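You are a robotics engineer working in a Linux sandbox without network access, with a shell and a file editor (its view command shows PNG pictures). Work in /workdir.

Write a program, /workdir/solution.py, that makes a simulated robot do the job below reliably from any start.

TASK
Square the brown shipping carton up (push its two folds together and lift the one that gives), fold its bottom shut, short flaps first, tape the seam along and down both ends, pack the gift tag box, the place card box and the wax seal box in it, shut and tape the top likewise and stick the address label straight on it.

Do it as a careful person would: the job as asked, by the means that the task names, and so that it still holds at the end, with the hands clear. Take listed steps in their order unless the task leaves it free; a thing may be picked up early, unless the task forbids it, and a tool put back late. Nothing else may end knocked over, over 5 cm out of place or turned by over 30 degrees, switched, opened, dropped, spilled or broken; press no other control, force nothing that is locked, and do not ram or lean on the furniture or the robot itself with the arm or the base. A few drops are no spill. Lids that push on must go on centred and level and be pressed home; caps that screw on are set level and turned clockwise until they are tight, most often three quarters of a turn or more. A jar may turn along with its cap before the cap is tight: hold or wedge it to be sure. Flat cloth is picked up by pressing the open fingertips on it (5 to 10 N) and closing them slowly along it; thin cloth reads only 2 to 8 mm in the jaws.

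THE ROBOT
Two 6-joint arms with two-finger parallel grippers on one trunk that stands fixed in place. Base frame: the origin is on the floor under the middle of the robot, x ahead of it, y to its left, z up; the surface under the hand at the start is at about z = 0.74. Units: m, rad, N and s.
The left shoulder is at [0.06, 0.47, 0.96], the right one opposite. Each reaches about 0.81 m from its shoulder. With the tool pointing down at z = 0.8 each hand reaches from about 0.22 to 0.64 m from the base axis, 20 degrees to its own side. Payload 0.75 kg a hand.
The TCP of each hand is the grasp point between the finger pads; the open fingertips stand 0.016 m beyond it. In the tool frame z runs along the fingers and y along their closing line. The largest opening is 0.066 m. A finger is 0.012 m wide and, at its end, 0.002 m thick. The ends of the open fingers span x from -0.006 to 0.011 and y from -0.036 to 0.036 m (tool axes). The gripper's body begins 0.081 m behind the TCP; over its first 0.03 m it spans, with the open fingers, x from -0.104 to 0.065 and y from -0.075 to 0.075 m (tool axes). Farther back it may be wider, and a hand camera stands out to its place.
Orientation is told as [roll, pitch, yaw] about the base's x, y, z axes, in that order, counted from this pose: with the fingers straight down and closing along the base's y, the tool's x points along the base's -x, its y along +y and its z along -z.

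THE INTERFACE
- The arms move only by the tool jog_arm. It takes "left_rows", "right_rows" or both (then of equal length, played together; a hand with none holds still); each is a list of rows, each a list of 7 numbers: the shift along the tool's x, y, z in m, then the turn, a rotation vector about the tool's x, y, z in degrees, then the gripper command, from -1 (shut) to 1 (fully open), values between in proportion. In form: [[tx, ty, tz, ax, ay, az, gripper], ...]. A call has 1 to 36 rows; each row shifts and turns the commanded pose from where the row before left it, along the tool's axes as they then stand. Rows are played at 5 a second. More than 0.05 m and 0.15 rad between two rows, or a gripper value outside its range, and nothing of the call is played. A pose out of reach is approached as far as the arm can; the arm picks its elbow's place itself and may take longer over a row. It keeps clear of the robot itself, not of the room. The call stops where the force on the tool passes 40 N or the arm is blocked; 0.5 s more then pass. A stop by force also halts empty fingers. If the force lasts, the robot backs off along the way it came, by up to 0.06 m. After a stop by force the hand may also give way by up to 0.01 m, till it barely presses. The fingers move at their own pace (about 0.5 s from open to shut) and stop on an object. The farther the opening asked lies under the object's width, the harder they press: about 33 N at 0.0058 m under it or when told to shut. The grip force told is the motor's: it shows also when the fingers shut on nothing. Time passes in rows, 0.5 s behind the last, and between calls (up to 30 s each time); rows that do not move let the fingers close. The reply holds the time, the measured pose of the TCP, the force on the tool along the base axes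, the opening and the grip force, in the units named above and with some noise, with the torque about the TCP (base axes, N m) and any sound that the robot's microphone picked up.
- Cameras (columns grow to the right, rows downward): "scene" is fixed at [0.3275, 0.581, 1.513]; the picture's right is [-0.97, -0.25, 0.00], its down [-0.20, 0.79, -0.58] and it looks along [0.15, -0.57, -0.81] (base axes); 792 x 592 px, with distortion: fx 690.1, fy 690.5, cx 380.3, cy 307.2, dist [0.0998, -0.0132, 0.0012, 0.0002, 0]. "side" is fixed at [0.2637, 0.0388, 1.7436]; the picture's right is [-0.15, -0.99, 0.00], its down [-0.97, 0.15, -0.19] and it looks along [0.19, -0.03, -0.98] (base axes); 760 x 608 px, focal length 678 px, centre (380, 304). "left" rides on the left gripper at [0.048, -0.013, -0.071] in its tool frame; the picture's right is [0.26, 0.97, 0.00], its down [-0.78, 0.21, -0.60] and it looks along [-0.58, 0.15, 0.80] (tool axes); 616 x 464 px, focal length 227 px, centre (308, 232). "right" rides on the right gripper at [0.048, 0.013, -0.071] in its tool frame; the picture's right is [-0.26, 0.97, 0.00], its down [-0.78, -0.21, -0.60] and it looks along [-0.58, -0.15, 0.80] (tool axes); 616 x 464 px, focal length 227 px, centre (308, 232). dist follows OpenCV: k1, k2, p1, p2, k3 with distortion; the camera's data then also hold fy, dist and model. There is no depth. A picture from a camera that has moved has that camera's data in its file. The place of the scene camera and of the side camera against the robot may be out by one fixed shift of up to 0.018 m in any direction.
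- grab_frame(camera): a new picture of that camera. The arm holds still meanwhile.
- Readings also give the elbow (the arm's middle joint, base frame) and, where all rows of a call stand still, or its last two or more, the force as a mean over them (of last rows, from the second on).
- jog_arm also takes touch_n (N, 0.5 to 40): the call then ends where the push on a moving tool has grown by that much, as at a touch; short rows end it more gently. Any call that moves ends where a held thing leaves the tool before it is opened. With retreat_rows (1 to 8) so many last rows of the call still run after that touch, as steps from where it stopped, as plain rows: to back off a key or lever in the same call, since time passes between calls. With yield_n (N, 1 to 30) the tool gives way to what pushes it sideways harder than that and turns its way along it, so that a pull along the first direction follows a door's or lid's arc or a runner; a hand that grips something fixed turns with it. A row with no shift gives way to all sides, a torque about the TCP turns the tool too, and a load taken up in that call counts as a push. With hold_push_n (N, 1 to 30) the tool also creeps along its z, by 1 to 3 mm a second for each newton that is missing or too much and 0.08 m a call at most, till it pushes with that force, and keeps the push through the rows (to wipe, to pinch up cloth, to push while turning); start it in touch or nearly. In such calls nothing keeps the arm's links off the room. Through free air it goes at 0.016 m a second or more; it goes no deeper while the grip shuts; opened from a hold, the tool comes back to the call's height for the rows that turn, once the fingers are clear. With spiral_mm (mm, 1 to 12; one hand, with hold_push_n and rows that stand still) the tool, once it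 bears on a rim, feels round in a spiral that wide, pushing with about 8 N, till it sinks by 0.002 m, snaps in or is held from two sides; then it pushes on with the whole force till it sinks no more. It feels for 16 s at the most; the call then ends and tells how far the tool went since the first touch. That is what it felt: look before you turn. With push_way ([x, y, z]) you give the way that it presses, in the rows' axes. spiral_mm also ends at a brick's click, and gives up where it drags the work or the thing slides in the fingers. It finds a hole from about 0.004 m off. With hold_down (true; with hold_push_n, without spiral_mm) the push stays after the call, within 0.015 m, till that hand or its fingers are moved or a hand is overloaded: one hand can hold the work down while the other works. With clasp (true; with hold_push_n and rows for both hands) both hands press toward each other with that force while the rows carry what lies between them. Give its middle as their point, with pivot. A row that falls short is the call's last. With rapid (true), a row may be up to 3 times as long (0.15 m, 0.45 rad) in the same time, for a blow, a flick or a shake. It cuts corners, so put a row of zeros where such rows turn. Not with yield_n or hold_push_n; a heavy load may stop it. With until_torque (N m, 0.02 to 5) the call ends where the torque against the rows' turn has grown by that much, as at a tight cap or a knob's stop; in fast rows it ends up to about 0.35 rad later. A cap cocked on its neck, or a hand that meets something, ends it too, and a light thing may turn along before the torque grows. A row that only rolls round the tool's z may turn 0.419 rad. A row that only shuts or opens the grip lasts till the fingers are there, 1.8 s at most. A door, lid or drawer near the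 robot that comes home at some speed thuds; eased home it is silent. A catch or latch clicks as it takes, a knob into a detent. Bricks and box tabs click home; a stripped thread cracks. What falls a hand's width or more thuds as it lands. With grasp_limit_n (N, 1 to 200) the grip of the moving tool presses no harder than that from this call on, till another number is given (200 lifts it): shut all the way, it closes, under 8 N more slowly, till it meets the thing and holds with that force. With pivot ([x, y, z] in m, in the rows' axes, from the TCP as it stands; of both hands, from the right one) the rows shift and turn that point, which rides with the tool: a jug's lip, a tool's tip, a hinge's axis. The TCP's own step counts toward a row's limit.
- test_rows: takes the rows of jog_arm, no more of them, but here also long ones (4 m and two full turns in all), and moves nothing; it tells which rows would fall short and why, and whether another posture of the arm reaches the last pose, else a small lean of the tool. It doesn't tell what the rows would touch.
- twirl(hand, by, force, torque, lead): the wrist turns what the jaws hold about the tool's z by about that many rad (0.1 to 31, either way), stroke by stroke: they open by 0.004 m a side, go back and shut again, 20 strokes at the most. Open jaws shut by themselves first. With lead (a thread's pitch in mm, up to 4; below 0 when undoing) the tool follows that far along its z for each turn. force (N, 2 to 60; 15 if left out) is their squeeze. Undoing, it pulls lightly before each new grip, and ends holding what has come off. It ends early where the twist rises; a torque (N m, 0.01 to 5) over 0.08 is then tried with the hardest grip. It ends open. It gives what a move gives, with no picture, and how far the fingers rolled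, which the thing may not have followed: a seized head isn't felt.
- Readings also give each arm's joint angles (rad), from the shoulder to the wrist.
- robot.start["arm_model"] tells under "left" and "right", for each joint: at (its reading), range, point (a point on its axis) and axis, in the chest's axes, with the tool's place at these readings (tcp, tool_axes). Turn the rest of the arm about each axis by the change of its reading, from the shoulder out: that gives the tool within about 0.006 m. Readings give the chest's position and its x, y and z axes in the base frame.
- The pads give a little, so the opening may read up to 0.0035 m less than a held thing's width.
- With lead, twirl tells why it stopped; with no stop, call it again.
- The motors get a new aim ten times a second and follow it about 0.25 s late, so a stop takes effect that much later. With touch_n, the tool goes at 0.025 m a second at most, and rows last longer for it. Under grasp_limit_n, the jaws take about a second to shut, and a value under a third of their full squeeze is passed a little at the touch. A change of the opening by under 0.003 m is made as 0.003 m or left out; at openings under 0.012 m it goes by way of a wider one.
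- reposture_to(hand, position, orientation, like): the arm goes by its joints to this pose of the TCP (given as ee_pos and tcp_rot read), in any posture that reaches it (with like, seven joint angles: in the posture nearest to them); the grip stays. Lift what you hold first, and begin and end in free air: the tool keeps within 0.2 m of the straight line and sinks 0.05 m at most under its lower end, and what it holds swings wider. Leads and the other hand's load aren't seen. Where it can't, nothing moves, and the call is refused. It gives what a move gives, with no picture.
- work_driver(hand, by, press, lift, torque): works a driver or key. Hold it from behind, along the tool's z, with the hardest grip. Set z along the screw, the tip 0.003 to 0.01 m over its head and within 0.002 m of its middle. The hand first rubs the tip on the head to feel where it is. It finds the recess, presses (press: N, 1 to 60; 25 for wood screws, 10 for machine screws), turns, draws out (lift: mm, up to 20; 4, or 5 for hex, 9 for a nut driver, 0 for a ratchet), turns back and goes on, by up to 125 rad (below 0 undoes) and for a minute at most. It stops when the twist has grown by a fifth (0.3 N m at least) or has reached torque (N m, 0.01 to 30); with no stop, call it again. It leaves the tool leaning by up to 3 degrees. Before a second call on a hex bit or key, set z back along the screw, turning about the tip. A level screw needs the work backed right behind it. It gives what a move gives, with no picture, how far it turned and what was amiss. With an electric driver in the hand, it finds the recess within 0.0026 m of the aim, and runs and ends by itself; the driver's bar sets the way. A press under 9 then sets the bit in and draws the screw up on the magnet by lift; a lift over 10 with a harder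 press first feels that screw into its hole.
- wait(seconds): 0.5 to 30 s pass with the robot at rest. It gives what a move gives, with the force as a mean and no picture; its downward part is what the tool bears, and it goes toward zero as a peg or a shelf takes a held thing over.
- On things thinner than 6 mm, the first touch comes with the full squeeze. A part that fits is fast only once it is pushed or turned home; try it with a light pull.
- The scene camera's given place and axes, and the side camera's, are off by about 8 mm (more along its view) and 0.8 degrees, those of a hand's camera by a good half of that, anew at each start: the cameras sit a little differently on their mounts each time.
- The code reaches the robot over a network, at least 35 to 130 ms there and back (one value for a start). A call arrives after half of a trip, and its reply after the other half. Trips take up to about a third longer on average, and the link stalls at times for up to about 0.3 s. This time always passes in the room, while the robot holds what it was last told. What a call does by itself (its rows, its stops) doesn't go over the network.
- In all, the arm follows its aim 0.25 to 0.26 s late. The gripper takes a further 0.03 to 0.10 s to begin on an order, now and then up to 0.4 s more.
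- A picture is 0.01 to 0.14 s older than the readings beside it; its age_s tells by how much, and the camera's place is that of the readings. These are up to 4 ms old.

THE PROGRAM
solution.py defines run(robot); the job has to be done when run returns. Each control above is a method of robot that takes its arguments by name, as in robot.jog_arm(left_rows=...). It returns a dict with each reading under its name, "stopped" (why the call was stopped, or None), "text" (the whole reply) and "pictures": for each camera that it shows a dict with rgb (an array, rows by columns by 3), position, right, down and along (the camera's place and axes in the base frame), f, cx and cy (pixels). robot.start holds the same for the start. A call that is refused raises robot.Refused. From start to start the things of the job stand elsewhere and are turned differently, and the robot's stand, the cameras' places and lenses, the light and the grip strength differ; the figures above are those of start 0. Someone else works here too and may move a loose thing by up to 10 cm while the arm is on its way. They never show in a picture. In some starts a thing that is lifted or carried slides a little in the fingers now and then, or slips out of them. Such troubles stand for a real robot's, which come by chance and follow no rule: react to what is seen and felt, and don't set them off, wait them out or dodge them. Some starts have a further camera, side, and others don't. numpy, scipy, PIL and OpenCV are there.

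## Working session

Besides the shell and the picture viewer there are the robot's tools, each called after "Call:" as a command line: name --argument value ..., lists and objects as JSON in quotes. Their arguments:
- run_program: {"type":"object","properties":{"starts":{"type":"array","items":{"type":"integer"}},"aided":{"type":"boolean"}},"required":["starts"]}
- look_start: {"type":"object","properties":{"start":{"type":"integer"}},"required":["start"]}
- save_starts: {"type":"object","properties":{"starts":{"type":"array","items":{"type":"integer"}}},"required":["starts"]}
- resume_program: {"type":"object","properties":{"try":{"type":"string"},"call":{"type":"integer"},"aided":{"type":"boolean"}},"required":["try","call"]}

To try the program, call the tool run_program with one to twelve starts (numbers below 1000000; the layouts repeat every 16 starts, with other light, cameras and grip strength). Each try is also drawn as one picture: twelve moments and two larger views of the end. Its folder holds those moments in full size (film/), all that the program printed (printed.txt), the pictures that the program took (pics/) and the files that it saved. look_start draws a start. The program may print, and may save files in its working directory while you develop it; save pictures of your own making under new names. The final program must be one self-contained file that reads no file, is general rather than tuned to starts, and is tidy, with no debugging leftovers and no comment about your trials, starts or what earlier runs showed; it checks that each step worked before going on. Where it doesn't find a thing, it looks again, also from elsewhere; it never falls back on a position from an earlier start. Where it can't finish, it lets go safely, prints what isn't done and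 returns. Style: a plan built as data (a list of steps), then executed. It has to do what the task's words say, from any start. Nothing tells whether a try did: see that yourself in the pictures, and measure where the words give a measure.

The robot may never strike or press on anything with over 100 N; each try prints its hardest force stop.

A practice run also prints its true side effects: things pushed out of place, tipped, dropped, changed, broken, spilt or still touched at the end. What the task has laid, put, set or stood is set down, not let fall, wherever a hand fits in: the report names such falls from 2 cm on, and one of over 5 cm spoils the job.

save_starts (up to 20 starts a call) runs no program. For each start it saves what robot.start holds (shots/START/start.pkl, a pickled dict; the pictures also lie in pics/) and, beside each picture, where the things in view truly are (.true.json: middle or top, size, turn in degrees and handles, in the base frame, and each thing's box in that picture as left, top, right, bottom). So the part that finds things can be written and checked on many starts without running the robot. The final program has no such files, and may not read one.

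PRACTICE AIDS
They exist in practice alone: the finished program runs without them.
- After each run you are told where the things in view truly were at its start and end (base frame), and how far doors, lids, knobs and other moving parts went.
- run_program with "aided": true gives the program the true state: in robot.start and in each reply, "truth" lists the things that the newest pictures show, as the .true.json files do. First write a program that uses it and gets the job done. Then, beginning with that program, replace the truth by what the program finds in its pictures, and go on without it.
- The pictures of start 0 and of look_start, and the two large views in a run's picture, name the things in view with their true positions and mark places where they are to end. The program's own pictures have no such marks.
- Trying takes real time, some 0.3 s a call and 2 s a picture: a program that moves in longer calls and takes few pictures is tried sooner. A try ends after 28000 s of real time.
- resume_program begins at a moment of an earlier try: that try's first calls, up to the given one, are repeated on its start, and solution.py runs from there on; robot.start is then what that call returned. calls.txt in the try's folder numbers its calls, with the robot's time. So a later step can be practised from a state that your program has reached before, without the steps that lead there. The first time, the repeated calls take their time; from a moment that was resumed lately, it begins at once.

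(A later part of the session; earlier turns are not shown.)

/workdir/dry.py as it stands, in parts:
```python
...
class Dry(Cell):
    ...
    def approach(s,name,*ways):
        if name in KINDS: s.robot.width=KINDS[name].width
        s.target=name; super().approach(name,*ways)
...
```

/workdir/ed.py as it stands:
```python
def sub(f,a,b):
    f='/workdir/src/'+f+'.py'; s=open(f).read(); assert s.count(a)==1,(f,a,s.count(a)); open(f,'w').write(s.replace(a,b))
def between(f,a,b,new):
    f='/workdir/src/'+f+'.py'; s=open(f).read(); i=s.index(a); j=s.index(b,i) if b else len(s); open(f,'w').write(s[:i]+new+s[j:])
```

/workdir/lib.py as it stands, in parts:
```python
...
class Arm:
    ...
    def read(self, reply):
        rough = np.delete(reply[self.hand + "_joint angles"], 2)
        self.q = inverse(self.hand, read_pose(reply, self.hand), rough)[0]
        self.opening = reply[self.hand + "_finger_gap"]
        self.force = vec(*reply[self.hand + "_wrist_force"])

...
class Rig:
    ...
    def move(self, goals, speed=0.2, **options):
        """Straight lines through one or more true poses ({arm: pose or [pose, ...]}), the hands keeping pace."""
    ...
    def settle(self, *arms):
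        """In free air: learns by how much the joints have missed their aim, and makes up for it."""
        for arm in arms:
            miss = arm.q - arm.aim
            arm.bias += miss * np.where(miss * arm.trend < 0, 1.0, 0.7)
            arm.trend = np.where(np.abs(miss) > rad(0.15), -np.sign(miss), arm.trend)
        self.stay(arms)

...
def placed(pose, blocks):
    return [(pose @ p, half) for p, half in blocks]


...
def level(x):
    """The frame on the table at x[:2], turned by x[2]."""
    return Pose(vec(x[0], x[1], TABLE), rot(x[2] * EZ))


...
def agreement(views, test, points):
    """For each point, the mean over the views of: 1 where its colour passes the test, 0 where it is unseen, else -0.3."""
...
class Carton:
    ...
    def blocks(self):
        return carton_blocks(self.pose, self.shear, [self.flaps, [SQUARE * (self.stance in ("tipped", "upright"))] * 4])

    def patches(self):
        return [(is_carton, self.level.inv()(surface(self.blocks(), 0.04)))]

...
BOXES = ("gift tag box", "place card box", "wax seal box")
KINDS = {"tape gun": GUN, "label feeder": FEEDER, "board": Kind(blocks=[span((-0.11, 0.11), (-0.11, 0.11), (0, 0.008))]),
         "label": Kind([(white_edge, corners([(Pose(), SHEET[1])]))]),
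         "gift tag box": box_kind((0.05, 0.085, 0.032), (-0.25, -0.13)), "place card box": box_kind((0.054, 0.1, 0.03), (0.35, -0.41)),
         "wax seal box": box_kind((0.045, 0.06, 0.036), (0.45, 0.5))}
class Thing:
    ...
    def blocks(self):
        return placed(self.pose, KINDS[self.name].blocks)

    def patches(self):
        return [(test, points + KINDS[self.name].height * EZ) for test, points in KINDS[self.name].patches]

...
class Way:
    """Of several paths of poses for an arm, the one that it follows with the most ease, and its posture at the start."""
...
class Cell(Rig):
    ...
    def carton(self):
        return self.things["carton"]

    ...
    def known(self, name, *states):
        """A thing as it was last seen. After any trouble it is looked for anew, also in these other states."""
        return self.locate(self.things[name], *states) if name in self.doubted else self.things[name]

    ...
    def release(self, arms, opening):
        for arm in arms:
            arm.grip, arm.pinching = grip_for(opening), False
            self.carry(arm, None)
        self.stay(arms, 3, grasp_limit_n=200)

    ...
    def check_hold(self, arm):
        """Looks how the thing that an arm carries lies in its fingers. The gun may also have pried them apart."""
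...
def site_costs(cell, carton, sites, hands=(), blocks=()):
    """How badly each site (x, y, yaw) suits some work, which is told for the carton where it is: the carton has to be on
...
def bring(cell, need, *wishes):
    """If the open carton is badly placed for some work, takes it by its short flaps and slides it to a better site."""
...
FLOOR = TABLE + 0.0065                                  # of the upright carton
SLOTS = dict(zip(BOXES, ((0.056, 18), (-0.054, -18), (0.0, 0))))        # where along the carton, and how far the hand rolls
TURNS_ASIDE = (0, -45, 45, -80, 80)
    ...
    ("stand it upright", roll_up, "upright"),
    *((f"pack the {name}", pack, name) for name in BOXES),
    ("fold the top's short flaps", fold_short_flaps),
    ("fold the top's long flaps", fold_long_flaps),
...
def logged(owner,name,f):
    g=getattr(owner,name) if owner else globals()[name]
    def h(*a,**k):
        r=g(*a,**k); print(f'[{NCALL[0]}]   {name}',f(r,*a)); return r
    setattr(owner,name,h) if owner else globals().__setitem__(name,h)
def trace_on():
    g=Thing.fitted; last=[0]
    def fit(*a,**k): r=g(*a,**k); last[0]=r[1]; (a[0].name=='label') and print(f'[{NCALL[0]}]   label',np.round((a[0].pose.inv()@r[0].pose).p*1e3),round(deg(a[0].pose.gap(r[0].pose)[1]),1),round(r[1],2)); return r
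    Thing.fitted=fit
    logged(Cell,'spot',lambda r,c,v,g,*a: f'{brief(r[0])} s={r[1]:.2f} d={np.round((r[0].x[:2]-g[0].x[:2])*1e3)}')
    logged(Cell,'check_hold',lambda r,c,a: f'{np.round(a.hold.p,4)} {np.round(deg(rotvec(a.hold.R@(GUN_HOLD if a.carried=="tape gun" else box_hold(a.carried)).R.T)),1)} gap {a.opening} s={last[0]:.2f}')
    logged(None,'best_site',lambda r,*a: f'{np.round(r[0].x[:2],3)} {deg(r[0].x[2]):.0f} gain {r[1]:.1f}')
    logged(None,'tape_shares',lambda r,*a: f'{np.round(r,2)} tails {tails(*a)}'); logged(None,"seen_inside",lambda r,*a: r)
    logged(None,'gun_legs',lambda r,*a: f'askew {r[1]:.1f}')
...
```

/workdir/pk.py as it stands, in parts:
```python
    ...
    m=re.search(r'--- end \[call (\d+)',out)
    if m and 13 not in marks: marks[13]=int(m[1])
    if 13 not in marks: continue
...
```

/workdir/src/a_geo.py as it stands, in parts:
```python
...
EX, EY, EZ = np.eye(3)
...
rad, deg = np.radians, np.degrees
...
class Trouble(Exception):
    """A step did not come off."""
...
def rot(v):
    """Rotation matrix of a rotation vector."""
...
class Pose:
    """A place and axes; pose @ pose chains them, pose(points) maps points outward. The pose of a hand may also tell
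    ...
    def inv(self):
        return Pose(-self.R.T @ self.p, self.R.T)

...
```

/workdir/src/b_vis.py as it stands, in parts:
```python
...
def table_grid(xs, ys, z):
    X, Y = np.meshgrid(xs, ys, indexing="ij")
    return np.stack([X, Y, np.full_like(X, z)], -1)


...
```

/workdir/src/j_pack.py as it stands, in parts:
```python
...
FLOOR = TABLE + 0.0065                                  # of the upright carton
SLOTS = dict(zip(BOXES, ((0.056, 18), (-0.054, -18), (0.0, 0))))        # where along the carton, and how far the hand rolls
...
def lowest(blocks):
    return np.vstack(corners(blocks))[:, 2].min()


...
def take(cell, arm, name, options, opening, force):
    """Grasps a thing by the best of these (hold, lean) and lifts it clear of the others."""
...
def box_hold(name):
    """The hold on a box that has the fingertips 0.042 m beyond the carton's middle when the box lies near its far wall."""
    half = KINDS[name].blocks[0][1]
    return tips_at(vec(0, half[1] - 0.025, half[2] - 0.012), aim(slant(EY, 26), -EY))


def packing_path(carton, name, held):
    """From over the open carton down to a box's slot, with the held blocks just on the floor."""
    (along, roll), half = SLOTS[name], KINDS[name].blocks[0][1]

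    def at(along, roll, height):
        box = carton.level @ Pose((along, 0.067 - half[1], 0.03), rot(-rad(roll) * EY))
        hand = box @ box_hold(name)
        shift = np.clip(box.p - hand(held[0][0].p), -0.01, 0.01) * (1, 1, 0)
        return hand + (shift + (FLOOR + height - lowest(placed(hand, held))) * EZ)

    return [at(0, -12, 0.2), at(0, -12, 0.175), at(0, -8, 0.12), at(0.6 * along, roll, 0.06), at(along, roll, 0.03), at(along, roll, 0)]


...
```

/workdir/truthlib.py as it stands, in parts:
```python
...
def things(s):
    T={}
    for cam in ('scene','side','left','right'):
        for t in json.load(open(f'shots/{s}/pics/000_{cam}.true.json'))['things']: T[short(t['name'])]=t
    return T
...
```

View /workdir/shots.png

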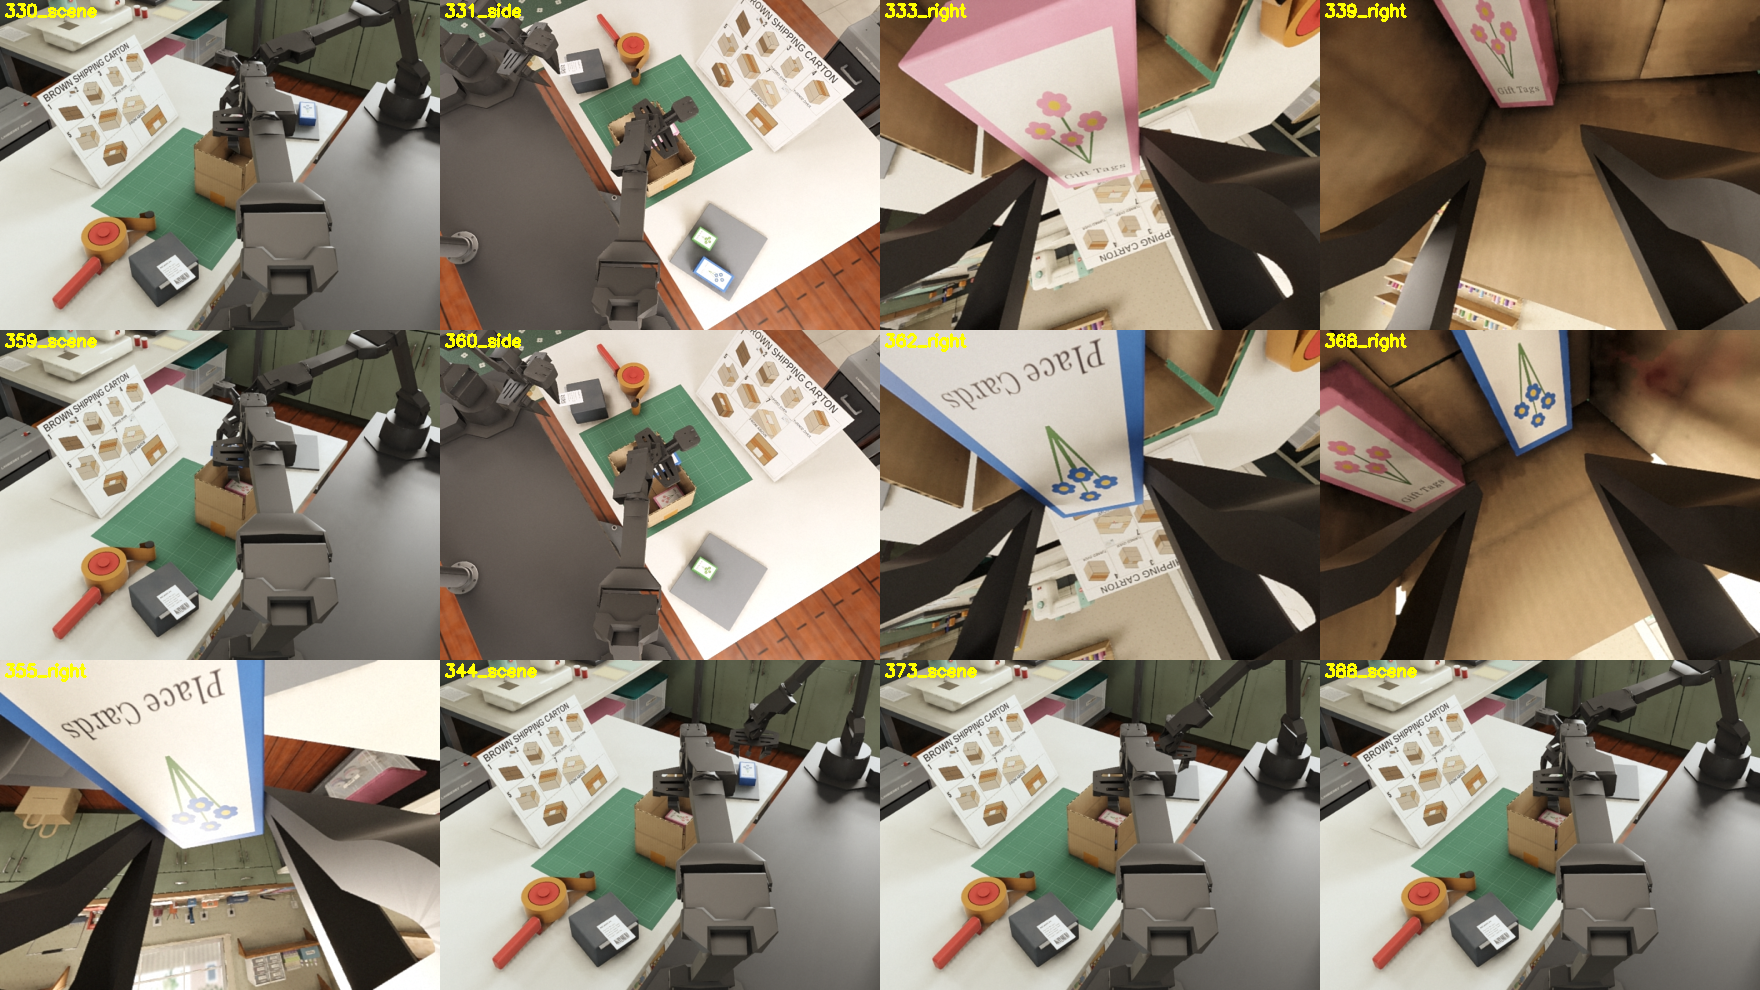

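```bash
cd /workdir && cat e.py mk && python3 - <<'EOF'
from ed import *
between('j_pack','def packing_path',None,'''def packing_path(carton, name, held=None):
    """From over the open carton down to a box's slot, with the held blocks, or else the box as it should be held, just on the floor."""
    (along, roll), half = SLOTS[name], KINDS[name].blocks[0][1]
    held = held or placed(box_hold(name).inv(), KINDS[name].blocks)

    def at(along, roll, height):
        box = carton.level @ Pose((along, 0.067 - half[1], 0.03), rot(-rad(roll) * EY))
        hand = box @ box_hold(name)
        shift = np.clip(box.p - hand(held[0][0].p), -0.01, 0.01) * (1, 1, 0)
        return hand + (shift + (FLOOR + height - lowest(placed(hand, held))) * EZ)

    return [at(0, -12, 0.2), at(0, -12, 0.175), at(0, -8, 0.12), at(0.6 * along, roll, 0.06), at(along, roll, 0.03), at(along, roll, 0)]


def packing_costs(cell, carton, sites):
    paths = [packing_path(carton, name) for name in BOXES if name in cell.things]
    return site_costs(cell, carton, sites, [(cell.right, pose) for path in paths for pose in path[1::2]])


def reach_in(cell, name):
    """The right hand goes down to a box's slot and opens wide. Returns its path."""
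    arm = cell.right
    way = Way(arm, [packing_path(cell.carton, name, arm.held)])
    cell.approach("carton", way)
    cell.move({arm: way.path[2:4]}, 0.15)
    cell.settle(arm)
    cell.move({arm: way.path[4:]}, 0.05)
    cell.release([arm], 0.066)
    return way.path


def draw_out(cell, path, names, along, across):
    """The right hand comes out by its path. Returns how many square metres of these boxes' colours its camera has shown
    low in the carton, between so far along and so far across it."""
    cell.move({cell.right: path[-2:2:-1]}, 0.1)
    views = cell.views("right")
    cell.move({cell.right: path[2::-1]}, 0.15)
    places = cell.carton.level(table_grid(np.arange(*along, 0.002), np.arange(*across, 0.002), 0.03).reshape(-1, 3))
    return sum(np.sum(agreement(views, KINDS[name].patches[0][0], places) > 0.4) for name in names) * 0.002 ** 2


def pack(cell, name):
    """The right hand takes a box from the board and sets it down in the carton."""
    arm = cell.right
    cell.known("carton")
    if arm.carried != name:
        bring(cell, packing_costs)
        holds = [Pose(R=rot(turn * EZ)) @ box_hold(name) for turn in (0, np.pi)]
        take(cell, arm, name, [(hold, rad(lean) * EY) for lean in (0, 12, -12) for hold in holds], 0.066, 12)
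    cell.check_hold(arm)
    if draw_out(cell, reach_in(cell, name), [name], (-0.1, 0.1), (-0.07, 0.07)) < 0.0003:
        raise Trouble(f"the {name} is not to be seen in the carton")
    del cell.things[name]


def part_boxes(cell):
    """The shut fingers go down between the first two boxes, open, and push them toward the carton's ends."""
    arm = cell.right
    cell.known("carton")
    bring(cell, packing_costs)
    arm.grip = -1.0
    path = reach_in(cell, BOXES[2])
    cell.move({arm: [path[-1] + (k * 0.011 * cell.carton.u - 0.002 * EZ) for k in (1, -1, 0)]}, 0.03)
    if draw_out(cell, path, BOXES[:2], (-0.022, 0.023), (0.015, 0.06)) > 0.0002:
        raise Trouble(f"there is no room for the {BOXES[2]}")


''')
sub('y_plan','''    *((f"pack the {name}", pack, name) for name in BOXES),
''','''    ("pack the gift tag box", pack, "gift tag box"),
    ("pack the place card box", pack, "place card box"),
    ("make room between them", part_boxes),
    ("pack the wax seal box", pack, "wax seal box"),
''')
sub('z_dev','logged(None,"seen_inside",lambda r,*a: r)','logged(None,"draw_out",lambda r,*a: f"{r*1e4:.1f} cm2")')
EOF
tail -5 src/j_pack.py; head -3 src/k_fold.py; cat dry.py | head -60; cat dr.sh
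```

```text
def main(cell):
    trace_on(); runplan(cell,tries=3)
#!/bin/bash
cd /workdir; cat src/[a-y]_*.py src/z_dev.py > lib.py; cat lib.py "$@" > solution.py; python3 -m py_compile solution.py
    cell.move({arm: [path[-1] + (k * 0.011 * cell.carton.u - 0.002 * EZ) for k in (1, -1, 0)]}, 0.03)
    if draw_out(cell, path, BOXES[:2], (-0.022, 0.023), (0.015, 0.06)) > 0.0002:
        raise Trouble(f"there is no room for the {BOXES[2]}")


# ---------------------------------------------------------------- folding an end shut

def on_flap(carton, k, angle, radius, shift, R, force=0.0, off=0.0, finger=0.0):
# kinematic dry run of the whole plan on saved layouts: arms reach their aim exactly, perception returns what is expected
import sys,os,io,pickle,time
import lib
from lib import *
from functools import partial
W=pickle.load(open(os.environ.get('W','/workdir/worlds16.pkl'),'rb')); START=pickle.load(open('/workdir/shots/15/start.pkl','rb'))
class Refused(Exception): pass
class Fake:
    start=START; Refused=Refused; t=0
    def rep(s):
        r=dict(stopped=None,text='',t=round(s.t,1),heard='')
        for h,a in s.cell.arms.items():
            p=forward(h,a.aim); r[h+'_ee_pos']=p.p; r[h+'_tcp_rot']=Rotation.from_matrix(p.R@DOWN).as_euler('xyz')
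            r[h+'_joint angles']=np.insert(a.aim,2,0); r[h+'_finger_gap']=s.width; r[h+'_wrist_force']=[0,0,0]
        return r
    def jog_arm(s,**k): s.t+=0.6+0.2*len(k.get('left_rows') or k.get('right_rows')); return s.rep()
    def wait(s,seconds): s.t+=seconds; return s.rep()
    def reposture_to(s,**k): return s.rep()
class Dry(Cell):
    def look(s,n): s.pics+=1
    def views(s,*n): s.pics+=len(n) or 4; return [0]
    def spot(s,views,guesses,within=0): return guesses[0],0.9
    def approach(s,name,*ways):
        if name in KINDS: s.robot.width=KINDS[name].width
        s.target=name; super().approach(name,*ways)
    def begin(s,*ways):
        s.free=True; super().begin(*ways); s.free=False
    def play(s,tracks,**o):
        n=max(len(t) for t in tracks.values()); fixed=s.obstacles('carton','board',s.target)
        for k in list(range(0,n,3))+[n-1]:
            qs={a:(tracks[a][min(k,len(tracks[a])-1)][0] if a in tracks else a.aim) for a in s.arms.values()}; B={a:arm_blocks(a,q) for a,q in qs.items()}
            for a in tracks:
                q=qs[a]; note(s,'q3'+a.hand[0],deg(q[2])); note(s,'lim',deg(min((q-Q_LOW).min(),(Q_HIGH-q).min()))); note(s,'table',1e3*clearance(B[a][8:12],s.table)); note(s,'body',1e3*clearance(B[a][:-1],fixed[:3])); note(s,'obst',1e3*clearance(B[a],fixed[3:]),lambda:who(a,B[a],{n:t.blocks() for n,t in s.things.items() if n not in('carton','board',s.target,a.carried)}|dict(leaf=fixed[3:4])))
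                if a.carried=='tape gun' and not s.taping: note(s,'guncart',1e3*clearance(B[a],s.carton.blocks()))
                if getattr(s,'free',0) and a.carried!='tape gun' and k>2: note(s,'touch',1e3*clearance(B[a],s.carton.blocks()),lambda:who(a,B[a],{f'c{j}':[b] for j,b in enumerate(s.carton.blocks())}))
            note(s,'arms',1e3*clearance(B[s.left],B[s.right]),lambda:who(s.left,B[s.left],{f'r{j}':[b] for j,b in enumerate(B[s.right])}))
        super().play(tracks,**o)
def who(a,B,T):
    n=min(T,key=lambda n:clearance(B,T[n])); return f'{a.hand[0]}{np.argmin([clearance([b],T[n]) for b in B])}/{n[:5]}'
def note(s,k,v,f=None):
    if k=='obst' and v<4 and f and f().startswith('l9/tape'): return
    if v<s.low.get(k,1e9):
        s.low[k]=v
        if v<WARN[k]:
            fr=sys._getframe(1)
            while fr.f_code.co_name in('play','glide','move','swing','stay','travel','begin','approach','settle','gl','watch','locate','sync','grip','pinch','release'): last=fr.f_code.co_name; fr=fr.f_back
            s.who[k]=f'[{f() if f else ""} {last}:{fr.f_lineno}]'
Carton.fitted=lambda s,*a:(s,0.9); Thing.fitted=lambda s,*a:(s,0.9)
lib.seen_inside=lambda *a:True; lib.tape_shares=lambda *a:(1,1,1); lib.agreement=lambda *a:np.ones(1)
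for f in ('slide',):
    def wrapd(f,g):
        def h(cell,*a,**k): cell.tags.append(f if f=='slide' else f'push{a[1]:.2f}'); return g(cell,*a,**k)
        return h
    setattr(lib,f,wrapd(f,getattr(lib,f)))
_gl=lib.gun_legs
def gl(c,a,h): r=_gl(c,a,h); note(CELL[0],'-askew',-r[1]*10); return r
lib.gun_legs=gl; CELL=[None]
_hw=lib.holder_way
def hw(c,legs):
    c.taping=True; w,p,ln=_hw(c,legs); K=c.carton; d=K.x[:2]-shoulder('left')[:2]; T=w.arm.trace(w.path,w.q)
(OMP_NUM_THREADS=1 python3 dry.py 0 1 2 3 4 5 6 7 > v/dry_a.txt 2>&1 &  OMP_NUM_THREADS=1 python3 dry.py 8 9 10 11 12 13 14 15 > v/dry_b.txt 2>&1; wait)
cat v/dry_a.txt v/dry_b.txt | python3 -c "
import sys,re
for l in sys.stdin:
    l=re.sub(r'\+P0:[.\d]+| -askew=\S+ \S+|H\(.*?\)q3=\d+','',l)
    print(l.split()[0],' | '.join(p.strip()[:130] for p in l.split('|') if 'tape_seam' in p or 'FAIL' in p or 'Error' in p or '=' in p and 'cpu' not in p))
" | cut -c1-330
```

```bash
cd /workdir && python3 - <<'EOF'
from ed import *
sub('j_pack','((0.056, 18), (-0.054, -18), (0.0, 0))','((0.052, 18), (-0.05, -18), (0.0, 0))')
s=open('dry.py').read()
s=s.replace("lib.seen_inside=lambda *a:True; ","_do=lib.draw_out; lib.draw_out=lambda c,p,n,*a:(_do(c,p,n,*a),1.0*(len(n)==1))[1]; ")
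open('dry.py','w').write(s)
EOF
sed -n 60,100p dry.py; ./mk e.py && OMP_NUM_THREADS=1 python3 dry.py 12 8 | cut -c1-1500
```

```text
    c.taping=True; w,p,ln=_hw(c,legs); K=c.carton; d=K.x[:2]-shoulder('left')[:2]; T=w.arm.trace(w.path,w.q)
    passing=[b for q,_ in legs["over"][-3:]+legs["start"][::2] for b in arm_blocks(c.left,q)]
    c.tags.append(f'd{norm(d):.2f}a{deg(np.arctan2(d[1],d[0])-K.x[2]):.0f}k{-c.low["-askew"]/10:.1f} H{p}q3={deg(min(q[2] for q in T)):.0f}r{1e3*clearance(passing,arm_blocks(w.arm,T[-2])):.0f}'); return w,p,ln
lib.holder_way=hw
Dry.taping=False
_rt=lib.run_tape
def rt(c):
    _rt(c); c.taping=False
lib.run_tape=rt
WARN=dict(guncart=5,touch=5,table=4,q3l=41,q3r=41,lim=6,body=3,obst=4,arms=0); WARN['-askew']=-15
_tl=lib.take_label
def tl(c):
    _tl(c); c.tags.append(f"L{c.label_hold}lay{lib.laying_way(c,*c.label_hold).choice}")
lib.take_label=tl
_pw=lib.peering_way
def pw(c,a):
    w=_pw(c,a); c.tags.append(f"P{w.choice}:{w.ease:.2f}"); return w
lib.peering_way=pw
def dry(s,verbose):
    w=W[s]; robot=Fake(); robot.width=0; cell=robot.cell=CELL[0]=Dry(robot); cell.mat=w['mat']; cell.pics=0; cell.target=None
    for a in cell.arms.values(): a.aim=a.q=parked(a); a.command=forward(a.hand,a.aim)
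    cell.things={n:Carton('lying',x) if n=='carton' else Thing(n).at(x) for n,x in w.items() if n!='mat'}
    b=np.array([w[n] for n in BOXES]); cell.things['board']=Thing('board').at(np.r_[b[:,:2].mean(0),b[0,2]])
    out=[]; t=time.time()
    for k,(text,step,*args) in list(enumerate(PLAN+[('leave',leave)]))[2:]:
        cell.low={}; cell.who={}; cell.tags=[]; err=None
        try: step(cell,*args)
        except Trouble as e:
            import traceback; err=f'{e} @'+'<'.join(f'{f.name}:{f.lineno}' for f in traceback.extract_tb(sys.exc_info()[2])[:0:-1][:4])
        bad=' '.join(f'{n}={v:.0f}{cell.who.get(n,"")}' for n,v in cell.low.items() if v<WARN[n] or verbose)
        c=cell.carton.x; where=f'({c[0]:.2f},{c[1]:.2f},{deg(c[2]):.0f})' if cell.tags or step is roll_up else ''
        if bad or err or where: out.append(f'{k}:{step.__name__[:10]}{where}{"".join("+"+t for t in cell.tags)} {bad}'+(f' FAIL {err}' if err else ''))
        if err: break
    return f'#{s} t={robot.t:.0f} p={cell.pics} cpu={time.time()-t:.0f} '+(' | ' if not verbose else '\n').join(out)
if __name__=='__main__':
    from multiprocessing import Pool
    S=[int(a) for a in sys.argv[1:] if a[0]!='-'] or list(W)
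    with Pool(2) as p:
        for r in p.imap(partial(dry,verbose='-v' in sys.argv),S): print(r,flush=True)
#12 t=650 p=184 cpu=19 2:lift_fold(0.49,0.07,-85)+slide  | 4:roll_up(0.39,0.04,-75)  | 7:tape_seam(0.39,0.04,-75)+d0.54a22k1.2 H(0.035, 0)q3=68r25+P0:0.28+P0:0.29  | 9:roll_up(0.39,-0.02,-90)  | 15:fold_long_(0.44,0.05,-70)+slide  | 16:tape_seam(0.44,0.05,-70)+d0.57a22k0.9 H(0.035, 10)q3=72r14+P0:0.28+P0:0.29  | 18:stick_labe arms=-1[l8/r8 move:2228]
#8 t=649 p=184 cpu=19 2:lift_fold(0.47,-0.06,-95)+slide  | 4:roll_up(0.37,0.01,-80)  | 7:tape_seam(0.37,0.01,-80)+d0.55a24k1.4 H(0.035, 0)q3=75r16+P0:0.29+P0:0.29  | 9:roll_up(0.36,-0.10,-55)  | 15:fold_long_(0.43,-0.02,-80)+slide obst=3[l8/label move:1393] | 16:tape_seam(0.43,-0.02,-80)+d0.61a27k1.9 H(0.035, 0)q3=80r16+P0:0.29+P0:0.29 lim=6[ move:2087] -askew=-19[ gl:2098] | 18:stick_labe arms=-1[l8/r8 move:2228]
```

Call:
run_program --starts '[204,200,206,208]' --aided true

```text
start 204: the program ran to its end; ended at 919 s after 624 calls; force stops 0; side effects: none; picture: runs/102_start204/film.png
truly, at the start (base frame, m): brown shipping carton middle [0.423, 0.123, 0.742], turned -83.0 degrees; gift tag box middle [0.469, -0.354, 0.764], turned -155.0 degrees; brown shipping carton inside top [0.384, 0.118, 0.818], turned -83.0 degrees; place card box middle [0.333, -0.407, 0.763], turned -155.0 degrees; wax seal box middle [0.367, -0.308, 0.766], turned -155.0 degrees; address label middle [0.3, 0.39, 0.815], turned -108.0 degrees; brown shipping carton back bottom flap middle [0.357, -0.036, 0.751], turned to 0.0 degrees (shut 90.0, open 0.0); brown shipping carton back wall middle [0.441, -0.026, 0.751], turned to 178.0 degrees (shut 90.0, open 0.0); brown shipping carton left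 bottom flap middle [0.34, 0.144, 0.748], turned to 0.0 degrees (shut 90.0, open 0.0); brown shipping carton left wall middle [0.419, 0.153, 0.748], turned to 2.0 degrees (shut 90.0, open 0.0); brown shipping carton front bottom flap middle [0.34, 0.113, 0.742], turned to 0.0 degrees (shut 90.0, open 0.0); brown shipping carton left top flap middle [0.499, 0.163, 0.748], turned to 0.0 degrees (shut 90.0, open 0.0); brown shipping carton back top flap middle [0.524, -0.016, 0.751], turned to 0.0 degrees (shut 90.0, open 0.0); brown shipping carton front top flap middle [0.506, 0.133, 0.742], turned to 0.0 degrees (shut 90.0, open 0.0); label feeder middle [0.343, 0.376, 0.777], turned -108.0 degrees; order board middle [0.388, -0.359, 0.744], turned -155.0 degrees
truly, at the end (base frame, m): brown shipping carton middle [0.509, 0.073, 0.787], turned -73.0 degrees; address label middle [0.398, 0.036, 0.836], turned -163.0 degrees; label feeder middle [0.343, 0.376, 0.777], turned -108.0 degrees; order board middle [0.388, -0.359, 0.744], turned -155.0 degrees; red tape gun middle [0.514, 0.415, 0.769], turned -89.0 degrees; brown shipping carton left top flap middle [0.413, 0.119, 0.829], turned to 90.0 degrees (shut 90.0, open 0.0)
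truly, parts that move: brown shipping carton back bottom flap turns from 90 (shut) to 0 (open) degrees: 0 at the start, -2.1 to 90.3 on the way, 90 at the end; brown shipping carton back wall turns from 90 (shut) to 0 (open) degrees: 178 at the start, 45 to 178 on the way, 87.6 at the end; brown shipping carton left bottom flap turns from 90 (shut) to 0 (open) degrees: 0 at the start, 0 to 103 on the way, 89.7 at the end; brown shipping carton left wall turns from 90 (shut) to 0 (open) degrees: 2 at the start, 2 to 135 on the way, 92.4 at the end; brown shipping carton front bottom flap turns from 90 (shut) to 0 (open) degrees: 0 at the start, -0.5 to 90.3 on the way, 90 at the end; brown shipping carton left top flap turns from 90 (shut) to 0 (open) degrees: 0 at the start, 0 to 98.5 on the way, 90 at the end; brown shipping carton back top flap turns from 90 (shut) to 0 (open) degrees: 0 at the start, 0 to 90.3 on the way, 90.3 at the end; brown shipping carton front top flap turns from 90 (shut) to 0 (open) degrees: 0 at the start, -2.1 to 90.3 on the way, 90.2 at the end

start 200: the program ran to its end; ended at 1143 s after 715 calls; force stops 0; side effects: none; picture: runs/102_start200/film.png
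truly, at the start (base frame, m): brown shipping carton middle [0.422, -0.043, 0.742], turned -82.0 degrees; gift tag box middle [0.448, -0.432, 0.764], turned -111.0 degrees; brown shipping carton inside top [0.383, -0.049, 0.818], turned -82.0 degrees; place card box middle [0.387, -0.563, 0.763], turned -111.0 degrees; wax seal box middle [0.343, -0.469, 0.766], turned -111.0 degrees; address label middle [0.301, 0.236, 0.815], turned -111.0 degrees; brown shipping carton left bottom flap middle [0.339, -0.024, 0.748], turned to 0.0 degrees (shut 90.0, open 0.0); brown shipping carton front bottom flap middle [0.339, -0.055, 0.742], turned to 0.0 degrees (shut 90.0, open 0.0); brown shipping carton left wall middle [0.418, -0.013, 0.748], turned to 2.0 degrees (shut 90.0, open 0.0); order board middle [0.393, -0.491, 0.744], turned -111.0 degrees; label feeder middle [0.343, 0.22, 0.777], turned -111.0 degrees; brown shipping carton left top flap middle [0.497, -0.002, 0.748], turned to 0.0 degrees (shut 90.0, open 0.0); brown shipping carton back bottom flap middle [0.36, -0.203, 0.751], turned to 0.0 degrees (shut 90.0, open 0.0); brown shipping carton front top flap middle [0.505, -0.032, 0.742], turned to 0.0 degrees (shut 90.0, open 0.0); brown shipping carton back wall middle [0.443, -0.192, 0.751], turned to 178.0 degrees (shut 90.0, open 0.0); brown shipping carton right bottom flap middle [0.368, -0.232, 0.744], turned to -0.0 degrees (shut 90.0, open 0.0)
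truly, at the end (base frame, m): brown shipping carton middle [0.493, 0.025, 0.787], turned -75.0 degrees; address label middle [0.377, -0.005, 0.835], turned -165.0 degrees; label feeder middle [0.343, 0.22, 0.777], turned -111.0 degrees; order board middle [0.393, -0.491, 0.744], turned -111.0 degrees
truly, parts that move: brown shipping carton left bottom flap turns from 90 (shut) to 0 (open) degrees: 0 at the start, 0 to 101.7 on the way, 89.7 at the end; brown shipping carton front bottom flap turns from 90 (shut) to 0 (open) degrees: 0 at the start, -0.5 to 90.2 on the way, 90 at the end; brown shipping carton left wall turns from 90 (shut) to 0 (open) degrees: 2 at the start, 2 to 135 on the way, 92.4 at the end; brown shipping carton left top flap turns from 90 (shut) to 0 (open) degrees: 0 at the start, 0 to 95.2 on the way, 89.7 at the end; brown shipping carton back bottom flap turns from 90 (shut) to 0 (open) degrees: 0 at the start, -0.7 to 90.1 on the way, 90 at the end; brown shipping carton front top flap turns from 90 (shut) to 0 (open) degrees: 0 at the start, -1.2 to 90.2 on the way, 89.9 at the end; brown shipping carton back wall turns from 90 (shut) to 0 (open) degrees: 178 at the start, 45 to 178 on the way, 87.6 at the end; brown shipping carton right bottom flap turns from 90 (shut) to 0 (open) degrees: -0 at the start, -0 to 98 on the way, 89.7 at the end

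start 206: the program ran to its end; ended at 778 s after 529 calls; force stops 0; side effects: none; picture: runs/102_start206/film.png
truly, at the start (base frame, m): brown shipping carton middle [0.47, 0.046, 0.742], turned -95.0 degrees; gift tag box middle [0.42, -0.319, 0.764], turned -23.0 degrees; brown shipping carton inside top [0.431, 0.049, 0.818], turned -95.0 degrees; place card box middle [0.549, -0.385, 0.763], turned -23.0 degrees; wax seal box middle [0.453, -0.426, 0.766], turned -23.0 degrees; address label middle [0.362, 0.277, 0.815], turned -107.0 degrees; brown shipping carton left bottom flap middle [0.393, 0.083, 0.748], turned to 0.0 degrees (shut 90.0, open 0.0); brown shipping carton front bottom flap middle [0.387, 0.053, 0.742], turned to 0.0 degrees (shut 90.0, open 0.0); label feeder middle [0.405, 0.264, 0.777], turned -107.0 degrees; brown shipping carton left wall middle [0.473, 0.076, 0.748], turned to 2.0 degrees (shut 90.0, open 0.0); brown shipping carton back bottom flap middle [0.374, -0.096, 0.751], turned to 0.0 degrees (shut 90.0, open 0.0); brown shipping carton left top flap middle [0.553, 0.069, 0.748], turned to 0.0 degrees (shut 90.0, open 0.0); brown shipping carton front top flap middle [0.554, 0.039, 0.742], turned to 0.0 degrees (shut 90.0, open 0.0); brown shipping carton back wall middle [0.457, -0.103, 0.751], turned to 178.0 degrees (shut 90.0, open 0.0); brown shipping carton back top flap middle [0.541, -0.11, 0.751], turned to 0.0 degrees (shut 90.0, open 0.0); red tape gun middle [0.58, 0.33, 0.769], turned -90.0 degrees
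truly, at the end (base frame, m): brown shipping carton middle [0.492, 0.084, 0.787], turned -65.0 degrees; address label middle [0.389, 0.03, 0.835], turned -155.0 degrees; label feeder middle [0.405, 0.264, 0.777], turned -107.0 degrees; order board middle [0.477, -0.376, 0.744], turned -23.0 degrees; brown shipping carton left top flap middle [0.394, 0.113, 0.829], turned to 89.9 degrees (shut 90.0, open 0.0)
truly, parts that move: brown shipping carton left bottom flap turns from 90 (shut) to 0 (open) degrees: 0 at the start, -0.9 to 100.4 on the way, 89.7 at the end; brown shipping carton front bottom flap turns from 90 (shut) to 0 (open) degrees: 0 at the start, -0.5 to 90.3 on the way, 90 at the end; brown shipping carton left wall turns from 90 (shut) to 0 (open) degrees: 2 at the start, 2 to 135 on the way, 89.9 at the end; brown shipping carton back bottom flap turns from 90 (shut) to 0 (open) degrees: 0 at the start, -7.8 to 90.3 on the way, 90 at the end; brown shipping carton left top flap turns from 90 (shut) to 0 (open) degrees: 0 at the start, 0 to 101.5 on the way, 89.9 at the end; brown shipping carton front top flap turns from 90 (shut) to 0 (open) degrees: 0 at the start, -3.6 to 90.3 on the way, 90.2 at the end; brown shipping carton back wall turns from 90 (shut) to 0 (open) degrees: 178 at the start, 45 to 178 on the way, 90.1 at the end; brown shipping carton back top flap turns from 90 (shut) to 0 (open) degrees: 0 at the start, -0.1 to 90.3 on the way, 90.2 at the end

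start 208: the program ran to its end; ended at 834 s after 557 calls; force stops 0; side effects: none; picture: runs/102_start208/film.png
truly, at the start (base frame, m): brown shipping carton middle [0.437, 0.088, 0.742], turned -69.0 degrees; gift tag box middle [0.472, -0.373, 0.764], turned 73.0 degrees; brown shipping carton inside top [0.4, 0.073, 0.818], turned -69.0 degrees; place card box middle [0.523, -0.237, 0.763], turned 73.0 degrees; wax seal box middle [0.574, -0.328, 0.766], turned 73.0 degrees; address label middle [0.373, 0.365, 0.815], turned -90.0 degrees; brown shipping carton left bottom flap middle [0.351, 0.086, 0.748], turned to 0.0 degrees (shut 90.0, open 0.0); brown shipping carton front bottom flap middle [0.358, 0.057, 0.742], turned to 0.0 degrees (shut 90.0, open 0.0); brown shipping carton left wall middle [0.426, 0.116, 0.748], turned to 2.0 degrees (shut 90.0, open 0.0); brown shipping carton back bottom flap middle [0.413, -0.083, 0.751], turned to 0.0 degrees (shut 90.0, open 0.0); brown shipping carton left top flap middle [0.5, 0.145, 0.748], turned to 0.0 degrees (shut 90.0, open 0.0); brown shipping carton front top flap middle [0.515, 0.118, 0.742], turned to 0.0 degrees (shut 90.0, open 0.0); brown shipping carton back wall middle [0.491, -0.052, 0.751], turned to 178.0 degrees (shut 90.0, open 0.0); label feeder middle [0.418, 0.366, 0.777], turned -90.0 degrees; brown shipping carton back top flap middle [0.569, -0.022, 0.751], turned to 0.0 degrees (shut 90.0, open 0.0); order board middle [0.522, -0.31, 0.744], turned 73.0 degrees
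truly, at the end (base frame, m): brown shipping carton middle [0.487, 0.051, 0.787], turned -73.0 degrees; address label middle [0.377, 0.014, 0.835], turned -162.0 degrees; label feeder middle [0.418, 0.366, 0.777], turned -90.0 degrees
truly, parts that move: brown shipping carton left bottom flap turns from 90 (shut) to 0 (open) degrees: 0 at the start, 0 to 98.9 on the way, 89.7 at the end; brown shipping carton front bottom flap turns from 90 (shut) to 0 (open) degrees: 0 at the start, 0 to 90.3 on the way, 90 at the end; brown shipping carton left wall turns from 90 (shut) to 0 (open) degrees: 2 at the start, 2 to 135 on the way, 91 at the end; brown shipping carton back bottom flap turns from 90 (shut) to 0 (open) degrees: 0 at the start, -0.7 to 90.3 on the way, 90 at the end; brown shipping carton left top flap turns from 90 (shut) to 0 (open) degrees: 0 at the start, 0 to 99.3 on the way, 89.7 at the end; brown shipping carton front top flap turns from 90 (shut) to 0 (open) degrees: 0 at the start, -2.4 to 90.1 on the way, 90 at the end; brown shipping carton back wall turns from 90 (shut) to 0 (open) degrees: 178 at the start, 45 to 178 on the way, 89 at the end; brown shipping carton back top flap turns from 90 (shut) to 0 (open) degrees: 0 at the start, -0.3 to 90.2 on the way, 90 at the end
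```

```bash
cd /workdir; for d in runs/102_start*; do echo "== $d"; grep -h "NO SIDE\|TROUBLE\|STOP\|tape_shares\|--- end\|Error\|  label\|draw_out" $d/out.txt | cut -c1-150; done; sed -i 's/if m and 13 not in marks: marks\[13\]=int(m\[1\])/marks[13]=marks.get(14,int(m[1]) if m else 0)/' pk.py; python3 pk.py 102; cat lt.py
```

```text
== runs/102_start200
[219]   tape_shares [1. 1. 1.] tails [60, 40]
[287]   draw_out 17.1 cm2
[316]   draw_out 12.5 cm2
[331]   draw_out 0.0 cm2
[360]   draw_out 13.3 cm2
[516]   tape_shares [1. 1. 0.] tails [80, 0]
[516] TROUBLE the tape does not run along the seam and down both ends @tape_seam:2141
[594]   tape_shares [1. 1. 0.] tails [80, 0]
[594] TROUBLE the tape does not run along the seam and down both ends @tape_seam:2141
[668]   tape_shares [1. 1. 1.] tails [80, 40]
[714]   label [ 3.  2. -0.] 0.2 0.95
--- end [call 714 t=1139.2]
== runs/102_start204
[244]   tape_shares [1. 1. 1.] tails [60, 60]
[295] STOP stopped in row 5 (right hand): the held thing left the tool; the commanded pose is now the measured one
[295] TROUBLE a move was cut short: stopped in row 5 (right hand): the held thing left the tool; the commanded pose is now the measured one @play:540<
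[315] TROUBLE the gift tag box is not where it was @approach:1184<take:1699<pack:1793
[354]   draw_out 13.5 cm2
[388]   draw_out 11.0 cm2
[403]   draw_out 0.0 cm2
[437]   draw_out 13.0 cm2
[507] STOP stopped in row 6 (left hand): the held thing left the tool; the commanded pose is now the measured one
[507] TROUBLE a move was cut short: stopped in row 6 (left hand): the held thing left the tool; the commanded pose is now the measured one @play:540<g
[581]   tape_shares [1. 1. 1.] tails [80, 80]
[623]   label [0. 6. 1.] 0.5 0.94
--- end [call 623 t=915.7]
== runs/102_start206
[229]   tape_shares [1. 1. 1.] tails [60, 40]
[297]   draw_out 13.5 cm2
[326]   draw_out 10.1 cm2
[341]   draw_out 0.0 cm2
[370]   draw_out 14.2 cm2
[488]   tape_shares [1. 1. 1.] tails [80, 60]
[528]   label [-0.  5.  0.] 0.0 0.96
--- end [call 528 t=774.7]
== runs/102_start208
[223]   tape_shares [1. 1. 1.] tails [60, 40]
[291]   draw_out 15.0 cm2
[320]   draw_out 10.4 cm2
[335]   draw_out 0.0 cm2
[343] TROUBLE the wax seal box is not where it was @approach:1184<take:1699<pack:1793
[382]   draw_out 14.8 cm2
[508]   tape_shares [1. 1. 1.] tails [80, 80]
[556]   label [-1.  5.  0.] 0.6 0.96
--- end [call 556 t=830.4]
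102_start200 [258, 287, 316, 360] [(327, [-4, -1], 0), (370, [4, 0], 1)]
      {'gift': ([75, 31], 0.023, 0), 'plac': ([-72, 11], 0.022, 5), 'wax ': ([-3, 39], 0.022, -1)}
102_start204 [283, 354, 388, 437] [(384, [-1, 2], 1), (400, [-3, 0], 0)]
      {'gift': ([72, 27], 0.023, 4), 'plac': ([-71, 12], 0.022, 11), 'wax ': ([-2, 39], 0.022, 1)}
102_start206 [268, 297, 326, 370] [(338, [-3, 1], 0), (380, [0, -2], 0)]
      {'gift': ([72, 26], 0.023, -2), 'plac': ([-74, 23], 0.022, 5), 'wax ': ([-4, 39], 0.022, 0)}
102_start208 [262, 291, 320, 382] [(394, [-1, -2], 0)]
      {'gift': ([70, 26], 0.023, 1), 'plac': ([-78, 25], 0.022, 0), 'wax ': ([-1, 36], 0.022, 0)}
# lt.py run: the left-tail phases of all tapings
import sys,glob; from lib import *
run=int(sys.argv[1])
for d in sorted(glob.glob(f'/workdir/runs/{run:03d}_start*')):
  L=pickle.load(open(d+'/log.pkl','rb')); C=None; on=False; G=max(e['rep'].get('left_grip_force',0) for e in L)
  for e in L:
    T={short(t['name']):t for t in e['rep'].get('truth',[])}
    C=T.get('C',C); g=T.get('red_tape_gun'); S=e['state']
    if g and e['name']=='jog_arm' and e['hands']==['left'] and S['arms']['left']['carried']=='tape gun' and e['arms']['right']['push'][2]<-12:
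        hold=unplain(S['arms']['left']['hold']); K=unplain(S['rig']['things'])['carton']; r=e['rep']; A=e['arms']['left']
        q=inverse('left',read_pose(r,'left'),np.delete(r['left_joint angles'],2))[0]; P=(forward('left',q+A['err'][:6])+A['err'][6:9])@hold.inv()
        R=rot(rad(C['yaw'])*EZ); u,w=R[:,0],R[:,1]; off=vec(*C['centre'])*(1,1,0); mid=min((off+k*0.077*w for k in (1,-1)),key=lambda m:norm(m[:2]-K.x[:2]))+K.top[2]*EZ
        an=lambda v: deg(np.arctan2(v[2],-v@u)); h=vec(*g['handles'][0])-g['centre']; dl=an(h)-an(P.R@vec(-0.0934,-0.0173,0))
        roller=vec(*g['centre'])+P.R@rot(-rad(dl)*EZ)@vec(0.1375,-0.0505,0); lean=an(-P.R[:,0])
        if lean<30:
            if not on: print(f"\n{d.split('start')[1]:>4} G{G:.0f} {e['n']}",end=' ')
            on=True; t=np.round(R.T@(roller-mid)*1e3).astype(int)
            print(f"| {dl:+.0f} {-t[0]},{t[1]},{t[2]} g{r['left_finger_gap']*1e3:.1f} {'R'*r.get('heard','').count('rip')}",end='')
        else: on=False
```

```bash
cd /workdir && cat src/[a-y]_*.py > solution.py && python3 -m py_compile solution.py && cp -r src bak/src_103 && wc -l solution.py
```

```text
2299 solution.py
```

Call:
run_program --starts '[212]'

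```text
start 212: the program ran to its end; ended at 838 s after 568 calls; force stops 0; side effects: none; picture: runs/103_start212/film.png
truly, at the start (base frame, m): gift tag box middle [0.369, -0.226, 0.764], turned -39.0 degrees; brown shipping carton inside top [0.372, 0.148, 0.818], turned -94.0 degrees; place card box middle [0.475, -0.326, 0.763], turned -39.0 degrees; wax seal box middle [0.371, -0.338, 0.766], turned -39.0 degrees; address label middle [0.302, 0.427, 0.815], turned -94.0 degrees; brown shipping carton left bottom flap middle [0.334, 0.181, 0.748], turned to 0.0 degrees (shut 90.0, open 0.0); brown shipping carton front bottom flap middle [0.328, 0.151, 0.742], turned to 0.0 degrees (shut 90.0, open 0.0); brown shipping carton left wall middle [0.414, 0.175, 0.748], turned to 2.0 degrees (shut 90.0, open 0.0); brown shipping carton back bottom flap middle [0.318, 0.001, 0.751], turned to 0.0 degrees (shut 90.0, open 0.0); brown shipping carton right bottom flap middle [0.32, -0.029, 0.744], turned to -0.0 degrees (shut 90.0, open 0.0); brown shipping carton back wall middle [0.402, -0.004, 0.751], turned to 178.0 degrees (shut 90.0, open 0.0); brown shipping carton left top flap middle [0.494, 0.17, 0.748], turned to 0.0 degrees (shut 90.0, open 0.0); brown shipping carton front top flap middle [0.496, 0.14, 0.742], turned to 0.0 degrees (shut 90.0, open 0.0); brown shipping carton right wall middle [0.4, -0.035, 0.744], turned to 2.0 degrees (shut 90.0, open 0.0); brown shipping carton back top flap middle [0.486, -0.01, 0.751], turned to 0.0 degrees (shut 90.0, open 0.0); brown shipping carton right top flap middle [0.48, -0.04, 0.744], turned to -0.0 degrees (shut 90.0, open 0.0)
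truly, at the end (base frame, m): brown shipping carton middle [0.494, 0.065, 0.787], turned -70.0 degrees; address label middle [0.385, 0.024, 0.835], turned -159.0 degrees; label feeder middle [0.347, 0.424, 0.777], turned -94.0 degrees; order board middle [0.408, -0.297, 0.744], turned -39.0 degrees; red tape gun middle [0.519, 0.452, 0.769], turned -88.0 degrees; brown shipping carton left top flap middle [0.397, 0.104, 0.829], turned to 89.9 degrees (shut 90.0, open 0.0)
truly, parts that move: brown shipping carton left bottom flap turns from 90 (shut) to 0 (open) degrees: 0 at the start, 0 to 102.4 on the way, 89.7 at the end; brown shipping carton front bottom flap turns from 90 (shut) to 0 (open) degrees: 0 at the start, -0.1 to 90.3 on the way, 90 at the end; brown shipping carton left wall turns from 90 (shut) to 0 (open) degrees: 2 at the start, 2 to 135 on the way, 90.8 at the end; brown shipping carton back bottom flap turns from 90 (shut) to 0 (open) degrees: 0 at the start, -1.1 to 90.3 on the way, 90 at the end; brown shipping carton right bottom flap turns from 90 (shut) to 0 (open) degrees: -0 at the start, -0 to 98.8 on the way, 89.7 at the end; brown shipping carton back wall turns from 90 (shut) to 0 (open) degrees: 178 at the start, 45 to 178 on the way, 89.2 at the end; brown shipping carton left top flap turns from 90 (shut) to 0 (open) degrees: 0 at the start, 0 to 102 on the way, 89.9 at the end; brown shipping carton front top flap turns from 90 (shut) to 0 (open) degrees: 0 at the start, -3.3 to 90.3 on the way, 90.2 at the end
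Trying to pack the wax seal box: the wax seal box is not where it was
The job is done.
```

```bash
cd /workdir; cmp solution.py runs/103_start212/solution.py && echo "solution.py is the file that ran in 103"; cat runs/103_start212/printed.txt
```

```text
solution.py is the file that ran in 103
Trying to pack the wax seal box: the wax seal box is not where it was
The job is done.
```

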